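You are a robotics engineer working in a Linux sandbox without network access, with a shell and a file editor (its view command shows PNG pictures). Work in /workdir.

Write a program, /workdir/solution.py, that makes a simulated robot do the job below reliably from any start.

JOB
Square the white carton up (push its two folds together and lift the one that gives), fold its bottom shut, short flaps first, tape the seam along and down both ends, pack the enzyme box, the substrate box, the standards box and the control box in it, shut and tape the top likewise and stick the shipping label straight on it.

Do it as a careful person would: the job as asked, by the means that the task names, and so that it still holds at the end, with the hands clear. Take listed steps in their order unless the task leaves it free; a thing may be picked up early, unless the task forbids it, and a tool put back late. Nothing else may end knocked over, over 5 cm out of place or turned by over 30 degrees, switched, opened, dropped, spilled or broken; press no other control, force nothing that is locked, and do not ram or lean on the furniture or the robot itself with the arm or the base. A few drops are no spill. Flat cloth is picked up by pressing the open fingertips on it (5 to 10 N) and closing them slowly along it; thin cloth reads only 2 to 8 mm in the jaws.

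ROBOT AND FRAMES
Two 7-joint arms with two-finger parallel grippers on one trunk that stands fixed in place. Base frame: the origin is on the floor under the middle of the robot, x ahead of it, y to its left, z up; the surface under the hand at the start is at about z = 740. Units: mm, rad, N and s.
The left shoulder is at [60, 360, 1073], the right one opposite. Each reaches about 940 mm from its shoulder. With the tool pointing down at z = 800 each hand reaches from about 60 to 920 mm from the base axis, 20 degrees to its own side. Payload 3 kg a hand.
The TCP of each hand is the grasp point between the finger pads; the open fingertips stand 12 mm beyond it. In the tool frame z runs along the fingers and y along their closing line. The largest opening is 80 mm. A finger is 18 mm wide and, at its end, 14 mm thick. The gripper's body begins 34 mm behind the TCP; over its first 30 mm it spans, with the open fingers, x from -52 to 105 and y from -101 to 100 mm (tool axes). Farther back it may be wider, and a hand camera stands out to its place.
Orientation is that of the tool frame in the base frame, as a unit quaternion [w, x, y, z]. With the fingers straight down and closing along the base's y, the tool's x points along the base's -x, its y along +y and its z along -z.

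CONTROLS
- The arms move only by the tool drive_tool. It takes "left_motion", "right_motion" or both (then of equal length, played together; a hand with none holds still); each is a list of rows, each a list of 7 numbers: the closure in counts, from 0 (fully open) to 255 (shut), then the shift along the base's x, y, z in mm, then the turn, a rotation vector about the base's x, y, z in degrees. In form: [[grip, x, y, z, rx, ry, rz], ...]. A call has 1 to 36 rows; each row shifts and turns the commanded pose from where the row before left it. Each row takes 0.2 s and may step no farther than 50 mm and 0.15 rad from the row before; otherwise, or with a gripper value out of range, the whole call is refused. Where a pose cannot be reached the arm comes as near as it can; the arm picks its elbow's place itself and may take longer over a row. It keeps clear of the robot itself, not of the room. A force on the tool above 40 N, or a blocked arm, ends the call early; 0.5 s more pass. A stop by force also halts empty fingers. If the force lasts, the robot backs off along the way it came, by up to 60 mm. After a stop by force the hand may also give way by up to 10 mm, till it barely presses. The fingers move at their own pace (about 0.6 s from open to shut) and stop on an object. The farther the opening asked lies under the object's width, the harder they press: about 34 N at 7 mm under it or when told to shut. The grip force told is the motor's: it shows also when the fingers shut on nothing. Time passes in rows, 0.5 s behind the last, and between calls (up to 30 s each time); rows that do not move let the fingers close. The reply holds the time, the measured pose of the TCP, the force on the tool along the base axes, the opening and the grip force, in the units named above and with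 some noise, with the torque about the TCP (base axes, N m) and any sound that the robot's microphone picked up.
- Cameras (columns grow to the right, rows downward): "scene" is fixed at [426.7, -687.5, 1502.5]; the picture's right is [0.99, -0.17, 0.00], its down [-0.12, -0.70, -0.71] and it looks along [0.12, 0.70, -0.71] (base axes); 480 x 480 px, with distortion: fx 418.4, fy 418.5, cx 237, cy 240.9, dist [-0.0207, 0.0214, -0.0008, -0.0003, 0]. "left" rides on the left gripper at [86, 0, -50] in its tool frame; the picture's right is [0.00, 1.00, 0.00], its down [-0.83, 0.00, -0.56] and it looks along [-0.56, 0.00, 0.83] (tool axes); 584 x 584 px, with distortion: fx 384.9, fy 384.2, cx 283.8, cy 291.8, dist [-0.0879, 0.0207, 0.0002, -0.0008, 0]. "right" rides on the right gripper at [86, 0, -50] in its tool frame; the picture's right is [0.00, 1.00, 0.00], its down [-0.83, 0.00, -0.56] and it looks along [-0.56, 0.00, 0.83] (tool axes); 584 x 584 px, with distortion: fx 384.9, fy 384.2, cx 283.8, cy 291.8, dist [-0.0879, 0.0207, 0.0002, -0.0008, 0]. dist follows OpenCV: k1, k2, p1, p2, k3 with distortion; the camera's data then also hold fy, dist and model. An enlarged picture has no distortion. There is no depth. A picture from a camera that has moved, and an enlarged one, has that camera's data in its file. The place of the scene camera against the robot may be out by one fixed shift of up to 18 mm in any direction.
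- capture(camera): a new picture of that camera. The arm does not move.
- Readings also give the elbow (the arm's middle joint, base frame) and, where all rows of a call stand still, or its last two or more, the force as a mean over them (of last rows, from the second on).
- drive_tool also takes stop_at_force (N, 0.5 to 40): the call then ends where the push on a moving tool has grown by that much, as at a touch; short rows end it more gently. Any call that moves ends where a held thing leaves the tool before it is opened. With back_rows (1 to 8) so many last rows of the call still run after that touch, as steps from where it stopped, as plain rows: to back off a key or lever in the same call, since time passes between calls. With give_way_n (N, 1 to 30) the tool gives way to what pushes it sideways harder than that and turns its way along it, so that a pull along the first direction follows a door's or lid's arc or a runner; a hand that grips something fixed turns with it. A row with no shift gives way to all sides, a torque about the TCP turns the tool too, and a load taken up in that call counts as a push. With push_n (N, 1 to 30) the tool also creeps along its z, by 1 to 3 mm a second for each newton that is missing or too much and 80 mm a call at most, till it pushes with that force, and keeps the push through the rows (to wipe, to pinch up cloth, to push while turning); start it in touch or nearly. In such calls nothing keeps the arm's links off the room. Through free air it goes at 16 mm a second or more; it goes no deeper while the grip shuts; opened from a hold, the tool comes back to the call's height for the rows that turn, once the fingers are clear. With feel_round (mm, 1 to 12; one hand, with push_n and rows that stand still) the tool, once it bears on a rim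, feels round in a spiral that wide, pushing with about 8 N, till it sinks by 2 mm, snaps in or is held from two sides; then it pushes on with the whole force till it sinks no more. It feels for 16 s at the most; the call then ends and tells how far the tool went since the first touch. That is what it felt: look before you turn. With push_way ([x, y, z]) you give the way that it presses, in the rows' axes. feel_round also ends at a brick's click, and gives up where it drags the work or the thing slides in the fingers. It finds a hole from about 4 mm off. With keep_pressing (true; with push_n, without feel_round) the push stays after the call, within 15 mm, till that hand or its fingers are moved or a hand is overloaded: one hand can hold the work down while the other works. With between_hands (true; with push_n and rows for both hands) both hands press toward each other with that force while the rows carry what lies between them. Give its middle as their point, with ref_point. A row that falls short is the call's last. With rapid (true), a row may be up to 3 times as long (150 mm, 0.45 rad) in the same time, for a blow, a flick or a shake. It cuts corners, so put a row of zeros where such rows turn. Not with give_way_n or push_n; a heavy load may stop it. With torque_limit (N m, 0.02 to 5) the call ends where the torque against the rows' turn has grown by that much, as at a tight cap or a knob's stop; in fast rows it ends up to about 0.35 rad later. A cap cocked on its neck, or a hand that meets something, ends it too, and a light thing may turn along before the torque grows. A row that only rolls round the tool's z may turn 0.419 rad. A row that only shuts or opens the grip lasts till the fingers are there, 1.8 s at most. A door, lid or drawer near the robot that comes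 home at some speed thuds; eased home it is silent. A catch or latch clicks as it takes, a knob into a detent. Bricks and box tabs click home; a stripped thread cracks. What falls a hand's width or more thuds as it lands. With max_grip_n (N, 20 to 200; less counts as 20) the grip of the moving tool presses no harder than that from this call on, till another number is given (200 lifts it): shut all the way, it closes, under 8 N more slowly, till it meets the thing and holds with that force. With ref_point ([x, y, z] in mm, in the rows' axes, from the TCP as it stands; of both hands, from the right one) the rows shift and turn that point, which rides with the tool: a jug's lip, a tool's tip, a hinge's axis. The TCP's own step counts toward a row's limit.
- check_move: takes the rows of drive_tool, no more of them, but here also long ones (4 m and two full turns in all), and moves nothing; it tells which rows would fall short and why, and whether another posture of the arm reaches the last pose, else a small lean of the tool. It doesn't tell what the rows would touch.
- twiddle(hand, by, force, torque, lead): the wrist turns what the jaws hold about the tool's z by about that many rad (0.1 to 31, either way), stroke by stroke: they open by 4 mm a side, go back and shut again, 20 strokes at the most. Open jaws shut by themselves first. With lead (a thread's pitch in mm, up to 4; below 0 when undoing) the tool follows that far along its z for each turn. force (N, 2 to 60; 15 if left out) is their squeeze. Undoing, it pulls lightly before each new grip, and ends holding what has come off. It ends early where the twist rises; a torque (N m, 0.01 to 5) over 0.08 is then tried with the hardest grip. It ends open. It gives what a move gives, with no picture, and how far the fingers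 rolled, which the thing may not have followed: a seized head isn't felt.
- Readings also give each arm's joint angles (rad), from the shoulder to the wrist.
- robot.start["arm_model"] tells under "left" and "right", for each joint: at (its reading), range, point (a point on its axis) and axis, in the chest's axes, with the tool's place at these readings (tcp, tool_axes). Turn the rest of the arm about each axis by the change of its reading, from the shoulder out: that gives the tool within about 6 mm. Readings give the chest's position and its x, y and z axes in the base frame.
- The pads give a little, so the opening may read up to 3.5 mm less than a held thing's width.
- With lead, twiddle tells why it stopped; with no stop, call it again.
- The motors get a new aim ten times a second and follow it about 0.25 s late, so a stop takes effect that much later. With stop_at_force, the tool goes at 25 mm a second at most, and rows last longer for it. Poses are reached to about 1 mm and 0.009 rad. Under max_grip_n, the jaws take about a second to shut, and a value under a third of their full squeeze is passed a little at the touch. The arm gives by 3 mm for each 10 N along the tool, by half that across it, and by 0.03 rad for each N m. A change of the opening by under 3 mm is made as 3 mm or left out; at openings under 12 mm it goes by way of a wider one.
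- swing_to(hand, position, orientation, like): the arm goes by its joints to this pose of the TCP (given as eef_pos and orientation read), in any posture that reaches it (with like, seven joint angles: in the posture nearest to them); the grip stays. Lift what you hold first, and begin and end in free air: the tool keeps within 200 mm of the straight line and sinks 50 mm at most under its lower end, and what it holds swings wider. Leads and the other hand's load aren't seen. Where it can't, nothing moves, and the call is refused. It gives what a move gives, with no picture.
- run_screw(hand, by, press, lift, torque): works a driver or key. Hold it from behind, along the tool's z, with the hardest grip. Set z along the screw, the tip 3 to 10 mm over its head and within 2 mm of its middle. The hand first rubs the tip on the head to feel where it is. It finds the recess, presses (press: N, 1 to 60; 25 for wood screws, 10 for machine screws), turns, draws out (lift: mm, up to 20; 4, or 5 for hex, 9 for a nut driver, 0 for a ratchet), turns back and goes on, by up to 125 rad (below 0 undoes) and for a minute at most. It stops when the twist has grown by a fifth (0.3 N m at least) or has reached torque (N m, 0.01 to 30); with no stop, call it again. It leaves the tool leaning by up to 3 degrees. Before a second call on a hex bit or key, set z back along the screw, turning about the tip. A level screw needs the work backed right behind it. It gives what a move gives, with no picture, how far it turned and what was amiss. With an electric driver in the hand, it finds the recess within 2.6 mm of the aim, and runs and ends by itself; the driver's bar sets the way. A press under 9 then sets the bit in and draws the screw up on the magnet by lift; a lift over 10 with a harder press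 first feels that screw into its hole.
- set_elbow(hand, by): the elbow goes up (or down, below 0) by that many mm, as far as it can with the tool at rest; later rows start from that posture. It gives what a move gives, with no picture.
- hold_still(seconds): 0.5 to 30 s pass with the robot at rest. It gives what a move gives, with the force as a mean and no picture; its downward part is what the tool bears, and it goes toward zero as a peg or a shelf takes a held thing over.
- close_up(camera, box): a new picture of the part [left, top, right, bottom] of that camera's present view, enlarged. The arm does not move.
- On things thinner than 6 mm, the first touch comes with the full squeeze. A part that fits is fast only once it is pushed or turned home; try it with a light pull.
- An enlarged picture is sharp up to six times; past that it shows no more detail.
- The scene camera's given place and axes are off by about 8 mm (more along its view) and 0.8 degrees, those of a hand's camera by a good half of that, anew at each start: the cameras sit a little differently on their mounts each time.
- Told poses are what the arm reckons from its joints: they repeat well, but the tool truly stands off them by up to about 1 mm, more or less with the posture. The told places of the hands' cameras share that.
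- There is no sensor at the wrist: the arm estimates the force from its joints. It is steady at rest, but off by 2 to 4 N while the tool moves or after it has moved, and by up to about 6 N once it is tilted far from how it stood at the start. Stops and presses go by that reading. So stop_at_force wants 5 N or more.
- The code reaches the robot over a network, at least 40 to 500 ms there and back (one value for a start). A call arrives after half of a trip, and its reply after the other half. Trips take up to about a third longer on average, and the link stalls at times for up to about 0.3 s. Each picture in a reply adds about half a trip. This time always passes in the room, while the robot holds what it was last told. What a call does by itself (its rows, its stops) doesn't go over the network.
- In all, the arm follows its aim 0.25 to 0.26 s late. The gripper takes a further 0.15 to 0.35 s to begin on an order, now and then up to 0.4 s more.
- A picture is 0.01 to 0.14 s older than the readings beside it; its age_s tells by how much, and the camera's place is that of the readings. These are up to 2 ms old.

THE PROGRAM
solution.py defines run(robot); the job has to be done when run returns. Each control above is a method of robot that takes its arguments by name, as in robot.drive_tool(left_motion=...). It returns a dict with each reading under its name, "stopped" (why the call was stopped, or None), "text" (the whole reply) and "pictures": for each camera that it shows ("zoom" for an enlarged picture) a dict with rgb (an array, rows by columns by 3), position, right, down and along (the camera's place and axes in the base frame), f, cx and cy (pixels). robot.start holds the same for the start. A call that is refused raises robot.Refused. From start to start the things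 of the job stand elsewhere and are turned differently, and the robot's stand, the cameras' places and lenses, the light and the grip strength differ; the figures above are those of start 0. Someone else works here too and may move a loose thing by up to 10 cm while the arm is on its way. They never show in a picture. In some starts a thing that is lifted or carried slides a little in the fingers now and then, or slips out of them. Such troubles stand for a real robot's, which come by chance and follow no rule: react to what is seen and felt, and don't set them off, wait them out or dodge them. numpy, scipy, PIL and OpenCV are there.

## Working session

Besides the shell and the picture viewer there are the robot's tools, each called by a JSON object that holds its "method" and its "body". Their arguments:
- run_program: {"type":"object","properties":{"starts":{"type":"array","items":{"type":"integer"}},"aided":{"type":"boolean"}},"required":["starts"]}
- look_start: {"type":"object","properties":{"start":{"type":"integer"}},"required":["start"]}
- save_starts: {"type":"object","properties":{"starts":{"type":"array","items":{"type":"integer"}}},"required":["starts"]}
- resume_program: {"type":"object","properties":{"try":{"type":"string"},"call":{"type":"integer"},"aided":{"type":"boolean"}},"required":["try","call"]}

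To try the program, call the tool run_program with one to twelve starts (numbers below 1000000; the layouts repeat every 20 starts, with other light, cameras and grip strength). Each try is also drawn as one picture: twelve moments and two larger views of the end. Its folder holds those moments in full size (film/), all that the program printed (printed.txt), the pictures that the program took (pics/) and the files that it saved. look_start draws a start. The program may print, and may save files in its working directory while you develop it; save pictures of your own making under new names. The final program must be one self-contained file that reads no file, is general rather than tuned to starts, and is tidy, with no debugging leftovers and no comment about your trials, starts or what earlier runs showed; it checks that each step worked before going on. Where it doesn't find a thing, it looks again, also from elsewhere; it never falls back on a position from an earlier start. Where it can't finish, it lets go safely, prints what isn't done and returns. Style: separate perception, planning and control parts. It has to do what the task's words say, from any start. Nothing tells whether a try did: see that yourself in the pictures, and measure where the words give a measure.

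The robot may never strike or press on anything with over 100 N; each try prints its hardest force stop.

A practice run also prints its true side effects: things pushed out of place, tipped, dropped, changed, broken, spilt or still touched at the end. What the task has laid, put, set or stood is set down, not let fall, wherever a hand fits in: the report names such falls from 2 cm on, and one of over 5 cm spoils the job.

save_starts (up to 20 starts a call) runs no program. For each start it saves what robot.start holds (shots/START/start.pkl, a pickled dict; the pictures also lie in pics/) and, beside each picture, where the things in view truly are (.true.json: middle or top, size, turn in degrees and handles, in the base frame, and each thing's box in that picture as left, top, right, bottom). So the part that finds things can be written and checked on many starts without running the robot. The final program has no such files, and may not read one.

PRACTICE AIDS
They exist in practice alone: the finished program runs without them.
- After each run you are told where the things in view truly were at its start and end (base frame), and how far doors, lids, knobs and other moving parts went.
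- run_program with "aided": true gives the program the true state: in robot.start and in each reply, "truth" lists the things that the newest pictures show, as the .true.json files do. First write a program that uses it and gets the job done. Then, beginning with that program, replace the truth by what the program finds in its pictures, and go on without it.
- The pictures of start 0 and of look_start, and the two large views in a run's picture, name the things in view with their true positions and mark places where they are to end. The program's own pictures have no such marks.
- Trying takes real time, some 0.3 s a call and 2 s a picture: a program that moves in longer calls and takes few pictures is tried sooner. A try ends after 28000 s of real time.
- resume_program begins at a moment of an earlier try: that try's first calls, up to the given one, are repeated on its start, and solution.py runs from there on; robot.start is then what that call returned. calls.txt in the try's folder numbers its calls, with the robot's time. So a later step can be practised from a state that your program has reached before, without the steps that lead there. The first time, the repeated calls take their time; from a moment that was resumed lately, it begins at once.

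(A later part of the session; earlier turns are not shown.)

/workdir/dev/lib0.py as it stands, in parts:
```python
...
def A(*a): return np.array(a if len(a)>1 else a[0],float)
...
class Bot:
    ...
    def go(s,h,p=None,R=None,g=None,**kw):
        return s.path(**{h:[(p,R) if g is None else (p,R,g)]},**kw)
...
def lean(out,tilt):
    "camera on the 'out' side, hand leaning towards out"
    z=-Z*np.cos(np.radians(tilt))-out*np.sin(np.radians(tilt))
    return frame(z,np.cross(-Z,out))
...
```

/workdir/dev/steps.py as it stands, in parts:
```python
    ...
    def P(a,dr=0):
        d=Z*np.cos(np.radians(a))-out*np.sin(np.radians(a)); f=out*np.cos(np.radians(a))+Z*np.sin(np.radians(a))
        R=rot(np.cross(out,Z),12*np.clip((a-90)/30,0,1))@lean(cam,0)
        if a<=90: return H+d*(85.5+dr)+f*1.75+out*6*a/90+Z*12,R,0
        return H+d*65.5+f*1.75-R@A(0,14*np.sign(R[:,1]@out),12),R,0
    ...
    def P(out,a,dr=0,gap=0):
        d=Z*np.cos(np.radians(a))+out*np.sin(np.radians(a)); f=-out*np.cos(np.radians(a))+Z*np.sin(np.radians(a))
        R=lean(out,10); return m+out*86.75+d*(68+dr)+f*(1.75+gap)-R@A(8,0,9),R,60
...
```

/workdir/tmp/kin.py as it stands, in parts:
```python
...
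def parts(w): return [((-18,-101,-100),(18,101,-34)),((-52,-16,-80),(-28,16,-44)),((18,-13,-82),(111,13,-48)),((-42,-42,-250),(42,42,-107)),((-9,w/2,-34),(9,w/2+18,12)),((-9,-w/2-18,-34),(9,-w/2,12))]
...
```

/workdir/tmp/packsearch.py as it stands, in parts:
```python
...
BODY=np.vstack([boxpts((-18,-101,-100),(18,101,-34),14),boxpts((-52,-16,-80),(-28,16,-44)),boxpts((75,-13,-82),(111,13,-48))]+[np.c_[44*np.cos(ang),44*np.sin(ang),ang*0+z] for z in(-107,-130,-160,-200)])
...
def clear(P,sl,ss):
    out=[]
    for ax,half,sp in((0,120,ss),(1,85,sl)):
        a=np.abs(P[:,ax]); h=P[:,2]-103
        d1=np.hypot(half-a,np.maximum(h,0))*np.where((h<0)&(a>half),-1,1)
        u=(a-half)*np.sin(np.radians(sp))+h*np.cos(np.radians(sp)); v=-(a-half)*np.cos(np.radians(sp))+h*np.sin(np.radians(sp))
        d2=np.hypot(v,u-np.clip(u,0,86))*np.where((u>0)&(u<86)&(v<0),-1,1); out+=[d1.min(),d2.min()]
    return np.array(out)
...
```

```bash
mkdir -p /workdir/src && cd /workdir
cat > src/base.py <<'EOF'
"""Sets up a flat carton, packs four boxes in it, tapes it shut and labels it.

Parts: geometry, perception (pictures -> places), planning (places -> tool poses) and control
(arm motions and the checked steps of the job). Lengths are in mm and angles in degrees.
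"""
import itertools
from collections import namedtuple
from dataclasses import dataclass, field, replace

import cv2
import numpy as np
from scipy import ndimage, optimize
from scipy.spatial.transform import Rotation

# ======================================================================================
# Geometry
# ======================================================================================

X, Y, Z = np.eye(3)
HANDS = ("left", "right")
SHOULDER = {"left": np.array([60.0, 360, 1073]), "right": np.array([60.0, -360, 1073])}
TABLE_Z = 740.0
TABLE_WIDTH = 1200.0

CARD = 3.5                                  # thickness of the card
HALF_LENGTH, HALF_WIDTH = 121.75, 86.75     # carton's middle to the middle of its walls
WALL, FLAP = 101.0, 85.5
RIM_BOTTOM_UP, RIM_UPRIGHT = 187.0, 102.75  # hinges of the upper long flaps over the table
BOX_SIZES = {"enzyme": (70, 45, 36), "substrate": (80, 50, 38),
             "standards": (75, 42, 34), "control": (60, 40, 32)}
LABEL_LENGTH, LABEL_WIDTH, FEEDER_HEIGHT = 114.0, 76.0, 75.0
LABEL_OVERHANG = 24.0                       # free end that stands out over the feeder

# The tape gun as it lies: x from its handle to its roller, z up from the table.
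GUN_GRIP = np.array([-45, -18, 41.5])
GUN_ROLLER = np.array([141.5, -50.5, 29])
GUN_ROLL, GUN_ROLL_RADIUS = np.array([41, 8.5, 53]), 54.0


class Trouble(Exception):
    """A step did not go as planned."""


def vec(*parts):
    return np.array(parts if len(parts) > 1 else parts[0], float)


def unit(v):
    return vec(v) / np.linalg.norm(v, axis=-1, keepdims=True)


def sin(angle):
    return np.sin(np.radians(angle))


def cos(angle):
    return np.cos(np.radians(angle))


def wrap(angle, period=360):
    return (angle + period / 2) % period - period / 2


def heading(v):
    return np.degrees(np.arctan2(v[1], v[0]))


def level_distance(a, b):
    return np.hypot(a[0] - b[0], a[1] - b[1])


def rot(axis, angle):
    return Rotation.from_rotvec(unit(axis) * np.radians(angle)).as_matrix()


def frame(z, y):
    """The rotation whose z axis is z and whose y axis is nearest to y."""
    z = unit(z)
    y = unit(y - z * np.dot(y, z))
    return np.column_stack([np.cross(y, z), y, z])


@dataclass
class Place:
    """Where a thing is on the table; `along` and `across` are its own x and y."""
    x: float
    y: float
    yaw: float

    @property
    def along(self):
        return vec(cos(self.yaw), sin(self.yaw), 0)

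    @property
    def across(self):
        return vec(-sin(self.yaw), cos(self.yaw), 0)

    def at(self, along=0.0, across=0.0, up=0.0):
        return vec(self.x, self.y, TABLE_Z + up) + self.along * along + self.across * across

    def to_base(self, points):
        return self.at() + np.asarray(points) @ rot(Z, self.yaw).T

    def to_own(self, points):
        return (points - self.at()) @ rot(Z, self.yaw)

    def near(self, other, distance, angle, period=360):
        return (level_distance(self.at(), other.at()) < distance
                and abs(wrap(self.yaw - other.yaw, period)) < angle)


@dataclass
class Box(Place):
    """A box; its size is length, width and height as it lies."""
    size: tuple


@dataclass
class Tube(Place):
    """The carton lying on its front wall, `along` from bottom to top; flat at a corner of 0."""
    corner: float = 2.0


@dataclass
class Carton(Place):
    """The standing carton, `along` its seam. Its upper flaps stand up at 0 and are shut at 90."""
    rim: float = RIM_UPRIGHT
    left: float = 0.0
    right: float = 0.0
    near_flap: float = 0.0
    far_flap: float = 0.0

    def lid(self, along=0.0, across=0.0, up=0.0):
        """A point given from the middle of the shut upper face."""
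        return self.at(along, across, self.rim + CARD / 2 + up)

EOF
cat > src/plan.py <<'EOF'

# ======================================================================================
# Planning
# ======================================================================================

Pose = namedtuple("Pose", "p R opening", defaults=(None, None, None))   # None: as it is
DOWN = frame(-Z, Y)
CAMERA_IN_TOOL = vec(86, 0, -50)
CAMERA_TILT = 34.2
PAD = 12.0      # the fingertips stand this far beyond the TCP

# Per box: its row (0 is the near one), where its middle and the TCP go across the carton, and
# how far the hand leans so that its camera clears the wall.
Berth = namedtuple("Berth", "row across tcp_across lean")
BERTHS = {"enzyme": Berth(0, -23, 0, 22), "substrate": Berth(0, 39, 26, 33),
          "standards": Berth(1, -25, 0, 22), "control": Berth(1, 48, 30, 35)}


def shifted(pose, shift):
    return pose._replace(p=pose.p + shift)


def opened(pose, opening):
    return pose._replace(opening=opening)


def leaning(out, angle):
    """Fingers down with the camera on the side `out`, the hand leaning that way."""
    return frame(-Z * cos(angle) - out * sin(angle), np.cross(-Z, out))


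def touching(point, R, tool_point, opening=None):
    """The pose that brings a point of the tool to a point of the room."""
    return Pose(point - R @ vec(tool_point), R, opening)


def fingertips_on(point, normal, R, opening):
    """The pose in which the rounded fingertips just touch a surface."""
    return touching(point + 5 * normal, R, (-4, 0, 7), opening)


def press_pose(point, out, lean, opening):
    """Fingertips on a level surface."""
    return touching(point + 5 * Z, leaning(out, lean), (4, 0, 7), opening)


def viewing(eye, target, out=None):
    """The pose from which the hand's camera at `eye` looks at `target`, fingers out of the way."""
    look = unit(vec(target) - vec(eye))
    out = unit(-look * (1, 1, 0)) if out is None else out
    R = frame(look, np.cross(-Z, out)) @ rot(Y, CAMERA_TILT)
    return touching(vec(eye), R, CAMERA_IN_TOOL, 80)


def survey_poses():
    """Pairs of poses that show the whole table to both cameras from well different sides."""
    views = [((470, 330, 1290), (610, 330, 740), 0), ((520, 130, 1270), (600, 20, 740), -60),
             ((600, 400, 1170), (680, 100, 780), -105), ((420, 330, 1130), (720, 170, 780), 35)]

    def view(index, side):
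        eye, target, yaw = views[index]
        mirror = vec(1, side, 1)
        return viewing(mirror * eye, mirror * target, rot(Z, yaw * side) @ -X)

    return [(view(i, 1), view(j, -1)) for i, j in ((0, 1), (3, 2), (2, 0), (1, 3))]


def carton_view_poses(place, height):
    """The left camera over the near left corner, the right one over the far right corner."""
    middle = place.at(up=height)
    return (viewing(place.at() + (-210, 220, 410), middle),
            viewing(place.at() + (190, -230, 410), middle))


@dataclass
class Workplace:
    """Where on the table the steps are done, given its edges and the tape gun."""
    front: float
    left: float
    gun: Place

    @property
    def free_from(self):
        return self.gun.at(*GUN_ROLL)[1] + GUN_ROLL_RADIUS

    @property
    def standing(self):
        return Place(max(520, self.front + 140), max(self.free_from + 250, 60), 0)

    @property
    def lying(self):
        return Place(self.standing.x, self.free_from + 382, 0)

    @property
    def slots(self):
        """Where the boxes wait, clear of the work and turned as the packing hand needs them."""
        first = max(420, self.front + 50)
        return [Place(first + 84 * i, self.left - 52, 100) for i in range(len(BOX_SIZES))]


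def footprint_gap(place, half_sizes, box):
    """The gap between a rectangle on the table and a box."""
    grid = np.linspace(-0.5, 0.5, 9)
    points = box.to_base([(u * box.size[0], v * box.size[1], 0) for u in grid for v in grid])
    beyond = np.abs(place.to_own(points)[:, :2]) - half_sizes
    return np.min(np.linalg.norm(np.maximum(beyond, 0), axis=1) + np.minimum(beyond.max(1), 0))


def room_for(name, place, boxes):
    """The room left round a box and the fingers that hold it, were it put at this place."""
    length, width, _ = boxes[name].size
    return min(footprint_gap(place, half_sizes, box)
               for other, box in boxes.items() if other != name
               for half_sizes in ((length / 2, width / 2), (9, width / 2 + 24)))


def next_parking_move(workplace, boxes):
    """The next box to move and where to; None once each lies in a slot."""
    def lies_in(box, slot):
        return box.near(slot, 8, 10, 180)

    waiting = [n for n, b in boxes.items() if not any(lies_in(b, s) for s in workplace.slots)]
    if not waiting:
        return None
    waiting.sort(key=lambda name: -boxes[name].y)
    for name in waiting:
        free = [slot for slot in workplace.slots if room_for(name, slot, boxes) > 4]
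        if free:
            return name, min(free, key=lambda slot: abs(slot.x - boxes[name].x))
    aside = [replace(slot, y=slot.y - shift) for slot in workplace.slots for shift in (100, 140)]
    return waiting[0], max(aside, key=lambda place: room_for(waiting[0], place, boxes))


def box_grasp(place, size, floor=0.0):
    """Straight from above and across the box, with the wrist well within its range."""
    middle = heading(place.at() - SHOULDER["left"]) + 40
    yaw = middle + wrap(place.yaw - middle, 180)
    return Pose(place.at(up=floor + size[2] - 5), rot(Z, yaw) @ DOWN, size[1] + 20)


def packing_grasp(box, berth):
    """Leaning and off the box's middle, as the hand has to stand in the carton."""
    out = box.along * np.sign(box.along[1])
    point = box.at(up=box.size[2] - 2) + out * (berth.tcp_across - berth.across)
    return Pose(point, leaning(out, -berth.lean), box.size[1] + 22)


def packing_pose(carton, size, berth):
    """Where the box is let go. The hand fits only into the carton's middle, so the near row is
    set down on an edge, leaning outwards, and settles as the fingers open."""
    _, width, height = size
    R = leaning(carton.across, -berth.lean)
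    if berth.row == 1:
        return Pose(carton.at(6, berth.tcp_across, 2 + height), R)
    tip = rot(carton.across, 25)
    edge = carton.at(-21, berth.tcp_across, 4.5)
    return Pose(edge + tip @ (Z * (height - 2) - carton.along * width / 2), tip @ R)


def nudging_path(carton, name):
    """Finger moves inside the carton that make room for the next box."""
    def pose(along, across, up, lean, opening):
        return Pose(carton.at(along, across, up), leaning(carton.across, -lean), opening)

    def spread(across, lean):
        return ([pose(4, across, 75, lean, 0)] * 3
                + [pose(4, across, 40, lean, w) for w in (0, 15, 25, 35, 45, 55, 65, 65, 30)]
                + [pose(4, across, 75, lean, 30)])

    if name == "enzyme":
        return [pose(-8, 32, 75, 35, 60)] * 3 + [
            pose(-8, 32, 38, 35, 60), pose(-8, -1, 40, 22, 60), pose(-8, 8, 40, 24, 60),
            pose(-8, 8, 75, 24, 60)]
    if name == "substrate":
        return spread(28, 34) + spread(-1, 22)
    return []


def dragging_poses(tube, up):
    """Both hands' fingertips on the flat carton."""
    R = rot(Z, tube.yaw) @ DOWN
    return [Pose(tube.at(0, across, PAD + up), R, 60) for across in (50, -220)]


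def wall_direction(tube, corner):
    return -tube.across * cos(corner) + Z * sin(corner)


def fold_stop_pose(tube, corner, gap=0.0):
    """The left fingertips against the fold that stays on the table."""
    risen = np.clip((corner - 30) / 50, 0, 1)
    point = tube.at(0, 119 + 4 * risen + gap, 8) + wall_direction(tube, corner) * 38 * risen
    return touching(point, leaning(tube.across, 39 * risen), (-9, 0, 6), 50)


def fold_lift_pose(tube, corner, gap=0.0):
    """The right hand with one pad against the fold that gives; from 70 degrees on, its other
    fingertip rests on the upper wall."""
    if corner >= 70:
        point = tube.at(0, -44, 6.5) + wall_direction(tube, corner) * 170
        return touching(point, rot(tube.along, 6) @ frame(-Z, tube.across), (0, 40, PAD), 80)
    R = rot(tube.along, 12) @ frame(-Z, tube.across)
    if corner == 0:
        return touching(tube.at(0, -285 - gap, 5), R, (0, -40, PAD), 80)
    point = tube.at(0, -116 - min(7, corner / 6), 3) + wall_direction(tube, corner) * 170
    return touching(point, R, (0, -40, 7), 80)


def standing_up_path(tube, goal):
    """Holding the upper bottom flap: roll the carton onto its top, then turn and slide it."""
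    R = rot(Z, 5) @ frame(tube.along, -Z)
    edge = tube.at(135, -170 * cos(tube.corner), 1)
    arm = -255 * tube.along + 174 * Z
    path = [Pose(edge - tube.along * 200 * sin(a) + rot(tube.across, a) @ arm,
                 rot(tube.across, a) @ R) for a in range(0, 91, 3)]
    middle, stood = edge - tube.along * 112, path[-1]
    for share in np.linspace(0, 1, 25):
        turn = rot(Z, share * (goal.yaw - tube.yaw - 90))
        path.append(Pose(middle + share * (goal.at(up=1) - middle) + turn @ (stood.p - middle),
                         turn @ stood.R))
    return path


def flap_axes(out, angle):
    """A flap's direction from its hinge and the normal of its outer face."""
    return Z * cos(angle) - out * sin(angle), out * cos(angle) + Z * sin(angle)


def spreading_pose(carton, side, angle, reach=68.0, gap=0.0):
    """Fingertips inside the long flap on this side (1 left, -1 right)."""
    out = carton.across * side
    direction, outer = flap_axes(out, angle)
    point = carton.at(0, side * HALF_WIDTH, carton.rim) + direction * reach - outer * (CARD / 2 + gap)
    return touching(point, leaning(out, 10), (8, 0, 9), 60)


def long_flap_pose(carton, side, along, angle, gap=0.0):
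    """Fingertips outside the long flap on this side."""
    out = carton.across * side
    direction, outer = flap_axes(out, angle)
    point = (carton.at(along, side * HALF_WIDTH, carton.rim) + outer * (CARD / 2 + gap)
             + direction * np.interp(angle, (-45, 90), (75, 52)))
    return fingertips_on(point, outer, leaning(out, np.interp(angle, (-45, 60), (65, 35))), 70)


def short_flap_pose(carton, end, angle, reach=50.0, gap=0.0):
    """The inner finger of an open hand outside the short flap at this end (1 far, -1 near)."""
    out = carton.along * end
    direction, outer = flap_axes(out, angle)
    R = leaning(carton.across * end, -8)
    inner = -np.sign(R[:, 1] @ out)
    hinge = carton.at(end * HALF_LENGTH, 0, carton.rim - CARD) + outer * (CARD / 2 + gap)
    if angle < 90:
        point = hinge + direction * (reach + 14) + outer * np.interp(angle, (0, 15), (5, 0))
        return touching(point, R, (-9, inner * 54, PAD), 80)
    reach = min(reach, 36 / max(-cos(angle), 1e-3))     # keeps the hand's body over the rim
    return touching(hinge + direction * reach, R, (-9, inner * 40, PAD), 80)


def squeezing_pose(carton, side, middle, roll, gap, turn=0.0):
    """Fingertips on a long wall of the carton, which is rolled about the line between them."""
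    out, droop, yaw = carton.across * side, 20 * cos(roll), rot(Z, turn)
    R = rot(carton.across, roll) @ leaning(out, 90 - droop)
    reach = HALF_WIDTH + CARD / 2 + 5 + gap + 4 * abs(sin(droop))
    return touching(middle + yaw @ out * reach, yaw @ R, (0, 0, 7), 80)


def gun_grasp(gun):
    return Pose(gun.at(*GUN_GRIP), rot(Z, gun.yaw) @ DOWN, 60)


def taping_pose(carton, roller_in_tool, along, up, lean=0.0):
    """The gun's roller over the seam, its upright handle leaning towards the robot."""
    R = rot(carton.across, -lean) @ frame(carton.across, carton.along)
    return touching(carton.lid(along, 0, up), R, roller_in_tool)


@dataclass
class LabelGrip:
    """How the right hand pinches the label's free end: with its camera on the left (side 1) or
    on the right, and swung round the closing line so that the arm has room."""
    side: int
    swing: float

    @classmethod
    def suited_to(cls, label):
        end = label.at(-LABEL_LENGTH / 2)
        side = 1 if wrap(label.yaw - heading(end - SHOULDER["right"])) > 8 else -1
        return cls(side, np.interp(level_distance(end, SHOULDER["right"]), (350, 500), (36, 25)))

    def plane(self, direction, pitch):
        return frame(direction * cos(pitch) - Z * sin(pitch), self.side * Z)

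    def pose(self, point, direction, pitch, back=0.0):
        """The TCP `back` behind the point, the pinched end sloping down along `direction`."""
        plane = self.plane(direction, pitch)
        return Pose(point - plane[:, 2] * back, plane @ rot(Y, self.swing))

    @property
    def laying_posture(self):
        return (0.3, 0.5, 0.7, 2.1, -2.0, 0.8, -2.3 if self.side > 0 else 0.7)

EOF
cat > src/arms.py <<'EOF'

# ======================================================================================
# Control
# ======================================================================================

EASY_POSTURE = (0, 0, 0, 2.2, 0, 1, 0)
SAFE_Z = TABLE_Z + 340


class Arms:
    """Moves the hands along lists of poses and keeps the newest readings."""

    def __init__(self, robot):
        self.robot = robot
        self.readings = robot.start
        self.sounds = ""
        self.aim = {hand: opened(self.pose(hand), self.width(hand)) for hand in HANDS}

    def pose(self, hand):
        w, x, y, z = self.readings[hand + "_orientation"]
        return Pose(vec(self.readings[hand + "_eef_pos"]), Rotation.from_quat([x, y, z, w]).as_matrix())

    def force(self, hand):
        return vec(self.readings[hand + "_ft_force"])

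    def width(self, hand):
        return self.readings[hand + "_grip_width"]

    def grip_force(self, hand):
        return self.readings[hand + "_gripper_force"]

    def call(self, control, **arguments):
        try:
            reply = getattr(self.robot, control)(**arguments)
        except self.robot.Refused as refusal:
            raise Trouble(f"{control} was refused: {refusal}") from refusal
        if "left_eef_pos" in reply:
            self.readings = reply
        self.sounds += str(reply.get("heard") or "")
        return reply

    def picture(self, camera):
        return self.call("capture", camera=camera)["pictures"][camera]

    def wait(self, seconds):
        self.call("hold_still", seconds=seconds)

    def take_aim_from_readings(self, *hands):
        for hand in hands:
            self.aim[hand] = opened(self.pose(hand), self.aim[hand].opening)

    def in_steps(self, paths, step, turn):
        """Cuts equally long paths into rows that the hands play together."""
        last = {hand: self.aim[hand] for hand in paths}
        for poses in zip(*paths.values()):
            goal = {hand: Pose(*(old if new is None else new for old, new in zip(last[hand], pose)))
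                    for hand, pose in zip(paths, poses)}
            shift = {hand: goal[hand].p - last[hand].p for hand in paths}
            spin = {hand: Rotation.from_matrix(goal[hand].R @ last[hand].R.T).as_rotvec()
                    for hand in paths}
            count = int(np.ceil(max(max(1, np.linalg.norm(shift[hand]) / step,
                                        np.linalg.norm(spin[hand]) / np.radians(turn))
                                    for hand in paths)))
            for share in np.arange(1, count + 1) / count:
                yield {hand: Pose(last[hand].p + shift[hand] * share,
                                  Rotation.from_rotvec(spin[hand] * share).as_matrix() @ last[hand].R,
                                  goal[hand].opening) for hand in paths}
            last = goal

    def row_to(self, hand, pose):
        last, self.aim[hand] = self.aim[hand], pose
        closure = int(round(np.clip(255 * (1 - pose.opening / 80), 0, 255)))
        spin = Rotation.from_matrix(pose.R @ last.R.T).as_rotvec(degrees=True)
        return [closure, *map(float, pose.p - last.p), *map(float, spin)]

    def move(self, step=40.0, turn=8.0, exact=True, **paths):
        """Plays left= and/or right= lists of poses, at most `step` and `turn` in a row. A stop
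        is a Trouble, and so is a pose out of reach unless `exact` is off."""
        steps = list(self.in_steps(paths, step, turn))
        for first in range(0, len(steps), 36):
            reply = self.call("drive_tool", **{
                hand + "_motion": [self.row_to(hand, poses[hand]) for poses in steps[first:first + 36]]
                for hand in paths})
            if reply["stopped"]:
                self.take_aim_from_readings(*paths)
                raise Trouble(f"the arm stopped: {reply['stopped']}")
            for hand in paths:
                if f"{hand} hand out of reach" in reply["text"]:
                    miss = np.linalg.norm(self.pose(hand).p - self.aim[hand].p)
                    self.take_aim_from_readings(hand)
                    if exact and miss > 6:
                        raise Trouble(f"the {hand} hand fell {miss:.0f} mm short")

    def move_one(self, hand, *poses, **options):
        self.move(**{hand: poses}, **options)

    def move_both(self, pairs, **options):
        left, right = zip(*pairs)
        self.move(left=left, right=right, **options)

    def shift(self, hand, shift, **options):
        self.move_one(hand, Pose(self.aim[hand].p + shift), **options)

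    def set_opening(self, hand, opening):
        self.move_one(hand, Pose(opening=opening), Pose())

    def reach(self, **goals):
        """Goes through free air to one pose a hand, making up for what the way fell short."""
        paths = {hand: [goal] for hand, goal in goals.items()}
        self.move(exact=False, **paths)
        if any(np.linalg.norm(self.pose(hand).p - goal.p) > 3 for hand, goal in goals.items()):
            self.wait(0.5)
            self.take_aim_from_readings(*goals)
            self.move(**paths)

    def swing(self, hand, pose, posture):
        """Goes by the joints to a pose high in free air, in the posture nearest the given one."""
        x, y, z, w = map(float, Rotation.from_matrix(pose.R).as_quat())
        reply = self.call("swing_to", hand=hand, position=list(map(float, pose.p)),
                          orientation=[w, x, y, z], like=list(map(float, posture)))
        self.take_aim_from_readings(hand)
        if reply["stopped"]:
            raise Trouble(f"the arm stopped: {reply['stopped']}")

    def rise(self, *hands):
        """Straight up, to above everything on the table."""
        self.move(exact=False, **{hand: [Pose(np.maximum(self.aim[hand].p, (-np.inf, -np.inf, SAFE_Z)))]
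                                  for hand in hands})

    def rest(self, *hands):
        """Up and to the hand's own side, and out of any twisted posture."""
        rest = {hand: Pose(vec(480, SHOULDER[hand][1] * 1.2, SAFE_Z), DOWN) for hand in hands}
        self.rise(*hands)
        for hand in hands:
            if abs(self.readings[hand + "_joint angles"][6]) > 2.4:
                self.swing(hand, rest[hand], EASY_POSTURE)
        self.move(exact=False, **{hand: [rest[hand]] for hand in hands})
        for hand in hands:
            if np.abs(vec(self.readings[hand + "_joint angles"]) - EASY_POSTURE).max() > 0.8:
                self.swing(hand, rest[hand], EASY_POSTURE)

EOF
grep -n "hand\|F\[" runs/037_start12/printed.txt | head -5; cat runs/037_start12/printed.txt | tail -22 | cut -c1-170
```

```text
3:   l p[540.2 115.3 921.7] d[ 0.2 -0.6  0.7] F[-0.5 -1.1 -0.6] T[0.06, -0.18, -0.04] w59.8 q[-0.74, 0.43, 1.17, 2.3, -0.4, 0.64, -0.87] 
4:   r p[540.  -11.3 920.4] d[ 0.   0.1 -0.6] F[ 0.4 -1.5  0.5] T[0.01, 0.03, 0.06] w60.0 q[0.34, 0.3, 0.27, 2.13, 0.1, 0.62, -1.05]
 t=513.2  
   l p[540.2 115.3 921.7] d[ 0.2 -0.6  0.7] F[-0.5 -1.1 -0.6] T[0.06, -0.18, -0.04] w59.8 q[-0.74, 0.43, 1.17, 2.3, -0.4, 0.64, -0.87] 
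   r p[540.  -11.3 920.4] d[ 0.   0.1 -0.6] F[ 0.4 -1.5  0.5] T[0.01, 0.03, 0.06] w60.0 q[0.34, 0.3, 0.27, 2.13, 0.1, 0.62, -1.05]
spread t=517.5  carton [538.0, 139.0, 792.0] 0.0 90 bbf=90 btf=-87 fbf=90 ftf=-86 lw=89 rbf=90 FL [ 2.  -3.7  3.3] FR [-0.9  2.2  4.8]
rel t=524.4  carton [538.0, 139.0, 792.0] 0.0 90 bbf=90 btf=-46 fbf=90 ftf=-46 lw=89 FL [ 1.1  1.4 -0.4] FR [-1.6  0.1  0.3]
 t=527.5  carton [538.0, 139.0, 792.0] 0.0 90 fbf=90 ftf=-46 lbf=90 lw=89 rbf=90 rw=89 FL [-2.4 -2.7  0.3] FR [ 1.5  0.1 -1. ]
sta down [-36.  -24.2  30. ] -91.0 25 m [540.   52.2] F [-1.3  1.   1.5] 40.5 [ 0.9 -0.4  1.2]
sta open [-44.  -25.2  24. ] -91.0 0 m [540.   52.2] F [-0.9  0.5  1.5] 65.5 [ 0.9 -0.5  1.6]
sta out [-44.  -25.2  24. ] -91.0 0 m [540.   52.2] F [-0.5  0.6 -0.8] 65.5 [ 1.2 -0.   1.9]
con down [-35.   49.8  27. ] 90.0 25 m [540.   52.2] F [-1.5 -0.5  0.3] 39.2 [1.8 0.5 1.2]
con open [-41.   48.8  23. ] 92.0 0 m [540.   52.2] F [-1.4 -0.8  0.8] 64.2 [2.  0.5 1.4]
con nudged [-60.   51.8  23. ] 80.0 0 m [540.   52.2] F [0.4 0.1 0. ] 30.0 [ 1.9 -0.   1.6]
sta nudged [-54.  -26.2  24. ] -82.0 0 m [540.   52.2] F [0.4 0.1 0. ] 30.0 [ 1.9 -0.   1.6]
con out [-60.   51.8  23. ] 80.0 0 m [540.   52.2] F [-0.8 -0.1  0.1] 30.0 [1.2 0.5 2.1]
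sub down [  7.  -20.2  23. ] 89.0 0 m [540.   52.2] F [-0.9  0.3 -0.1] 48.8 [ 1.3 -0.1  1.7]
sub open [  7.  -20.2  23. ] 89.0 0 m [540.   52.2] F [-1.2  0.6  0.8] 61.8 [ 1.3 -0.1  1.6]
sub nudged [  7.  -42.2  22. ] 90.0 0 m [540.   52.2] F [-0.2 -1.  -0.1] 0.0 [ 1.5 -0.2  1.4]
sub out [  7.  -42.2  22. ] 90.0 0 m [540.   52.2] F [-0.4 -2.2 -0.5] 0.0 [1.4 0.2 2. ]
enz down [ 7.  40.8 22. ] -91.0 0 m [540.   52.2] F [-0.4  1.8  0.7] 43.5 [ 0.9 -0.   0.8]
enz open [ 7.  40.8 22. ] -91.0 0 m [540.   52.2] F [ 0.   1.3 -0.5] 57.5 [ 0.8 -0.   0.7]
enz out [ 7.  40.8 22. ] -91.0 0 m [540.   52.2] F [-0.4  0.  -1. ] 57.5 [ 0.8 -0.2  0.2]
 t=648.9  carton [538.0, 139.0, 792.0] 0.0 90 btf=-46 fbf=90 ftf=-46 rw=89 FL [0.6 0.5 0.2] FR [-1.3 -0.8 -0.3]
```

```bash
cd /workdir && cat > tmp/k6.py <<'EOF'
import sys; sys.path.insert(0,'/workdir/dev')
exec(open('/workdir/tmp/packsearch.py').read().split('def hand(')[0])
for al in(-10,4,10):
  for nt in(-10,-5,0,5,26,30,36):
    r=[]
    for t in range(6,42,2):
        R=lean(Y,-t); P=A(al,nt,40)+BODY@R.T; c=clear(P,46,0); r.append((round(c[2:].min(),1),t,c.round(0),P[:,2].min().round()))
    print(al,nt,*max(r,key=lambda x:x[0]))
  break
for W,H,e0,nt,t in((42,34,25,0,22),(45,36,21,0,22),(45,36,25,0,22),(40,32,25,30,35),(50,38,21,26,33),(50,38,25,26,33)):
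    tip=rot(Y,25); p=A(-e0,nt,4.5)+tip@A(-W/2,0,H-2); P=p+BODY@(tip@lean(Y,-t)).T; print(W,e0,clear(P,46,0),'near',clear(P[P[:,0]<0],46,0)[:2],'far',clear(P[P[:,0]>0],46,0)[:2],P[:,2].min())
EOF
python3 tmp/k6.py; grep -rn "out of reach" runs/*/printed.txt | head -2 | cut -c1-600
```

```text
-10 -10 5.6 14 [9. 9. 6. 6.] 69.0
-10 -5 7.5 16 [9. 9. 8. 7.] 68.0
-10 0 8.8 20 [ 9.  9.  9. 10.] 64.0
-10 5 11.8 22 [ 9.  9. 12. 13.] 61.0
-10 26 18.5 32 [ 9.  9. 18. 18.] 50.0
-10 30 19.5 34 [ 9.  9. 20. 19.] 47.0
-10 36 18.9 36 [ 9.  9. 19. 19.] 45.0
42 25 [9.6 8.4 6.8 8.1] near [9.6 8.4] far [16.9 21.5] 22.151902749421044
45 21 [13.5 11.9  6.8  7.1] near [13.8 11.9] far [13.5 17.2] 24.59844571610539
45 25 [10.5  7.9  6.8  7.1] near [10.5  7.9] far [17.5 20.5] 24.59844571610539
40 25 [5.4 6.7 9.  8.9] near [5.4 6.7] far [19.9 29.6] 13.341823978248073
50 21 [ 9.   7.9 16.7 16.1] near [9.  7.9] far [17.3 21.7] 21.966286327549007
50 25 [ 5.8  3.9 16.7 16.1] near [5.8 3.9] far [21.3 25. ] 21.966286327549007
runs/039_start12/printed.txt:28:['stopped', 'text', 'time', 'left_eef_pos', 'left_orientation', 'left_ft_force', 'left_torque', 'left_grip_width', 'left_gripper_force', 'left_joint angles', 'left_elbow', 'right_eef_pos', 'right_orientation', 'right_ft_force', 'right_torque', 'right_grip_width', 'right_gripper_force', 'right_joint angles', 'right_elbow', 'right hand out of reach, approached as far as the arm can', "right joints allow a turn about the tool's z of", 'chest position', 'chest axes', 'stops so far', 'truth', 'pictures']
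```

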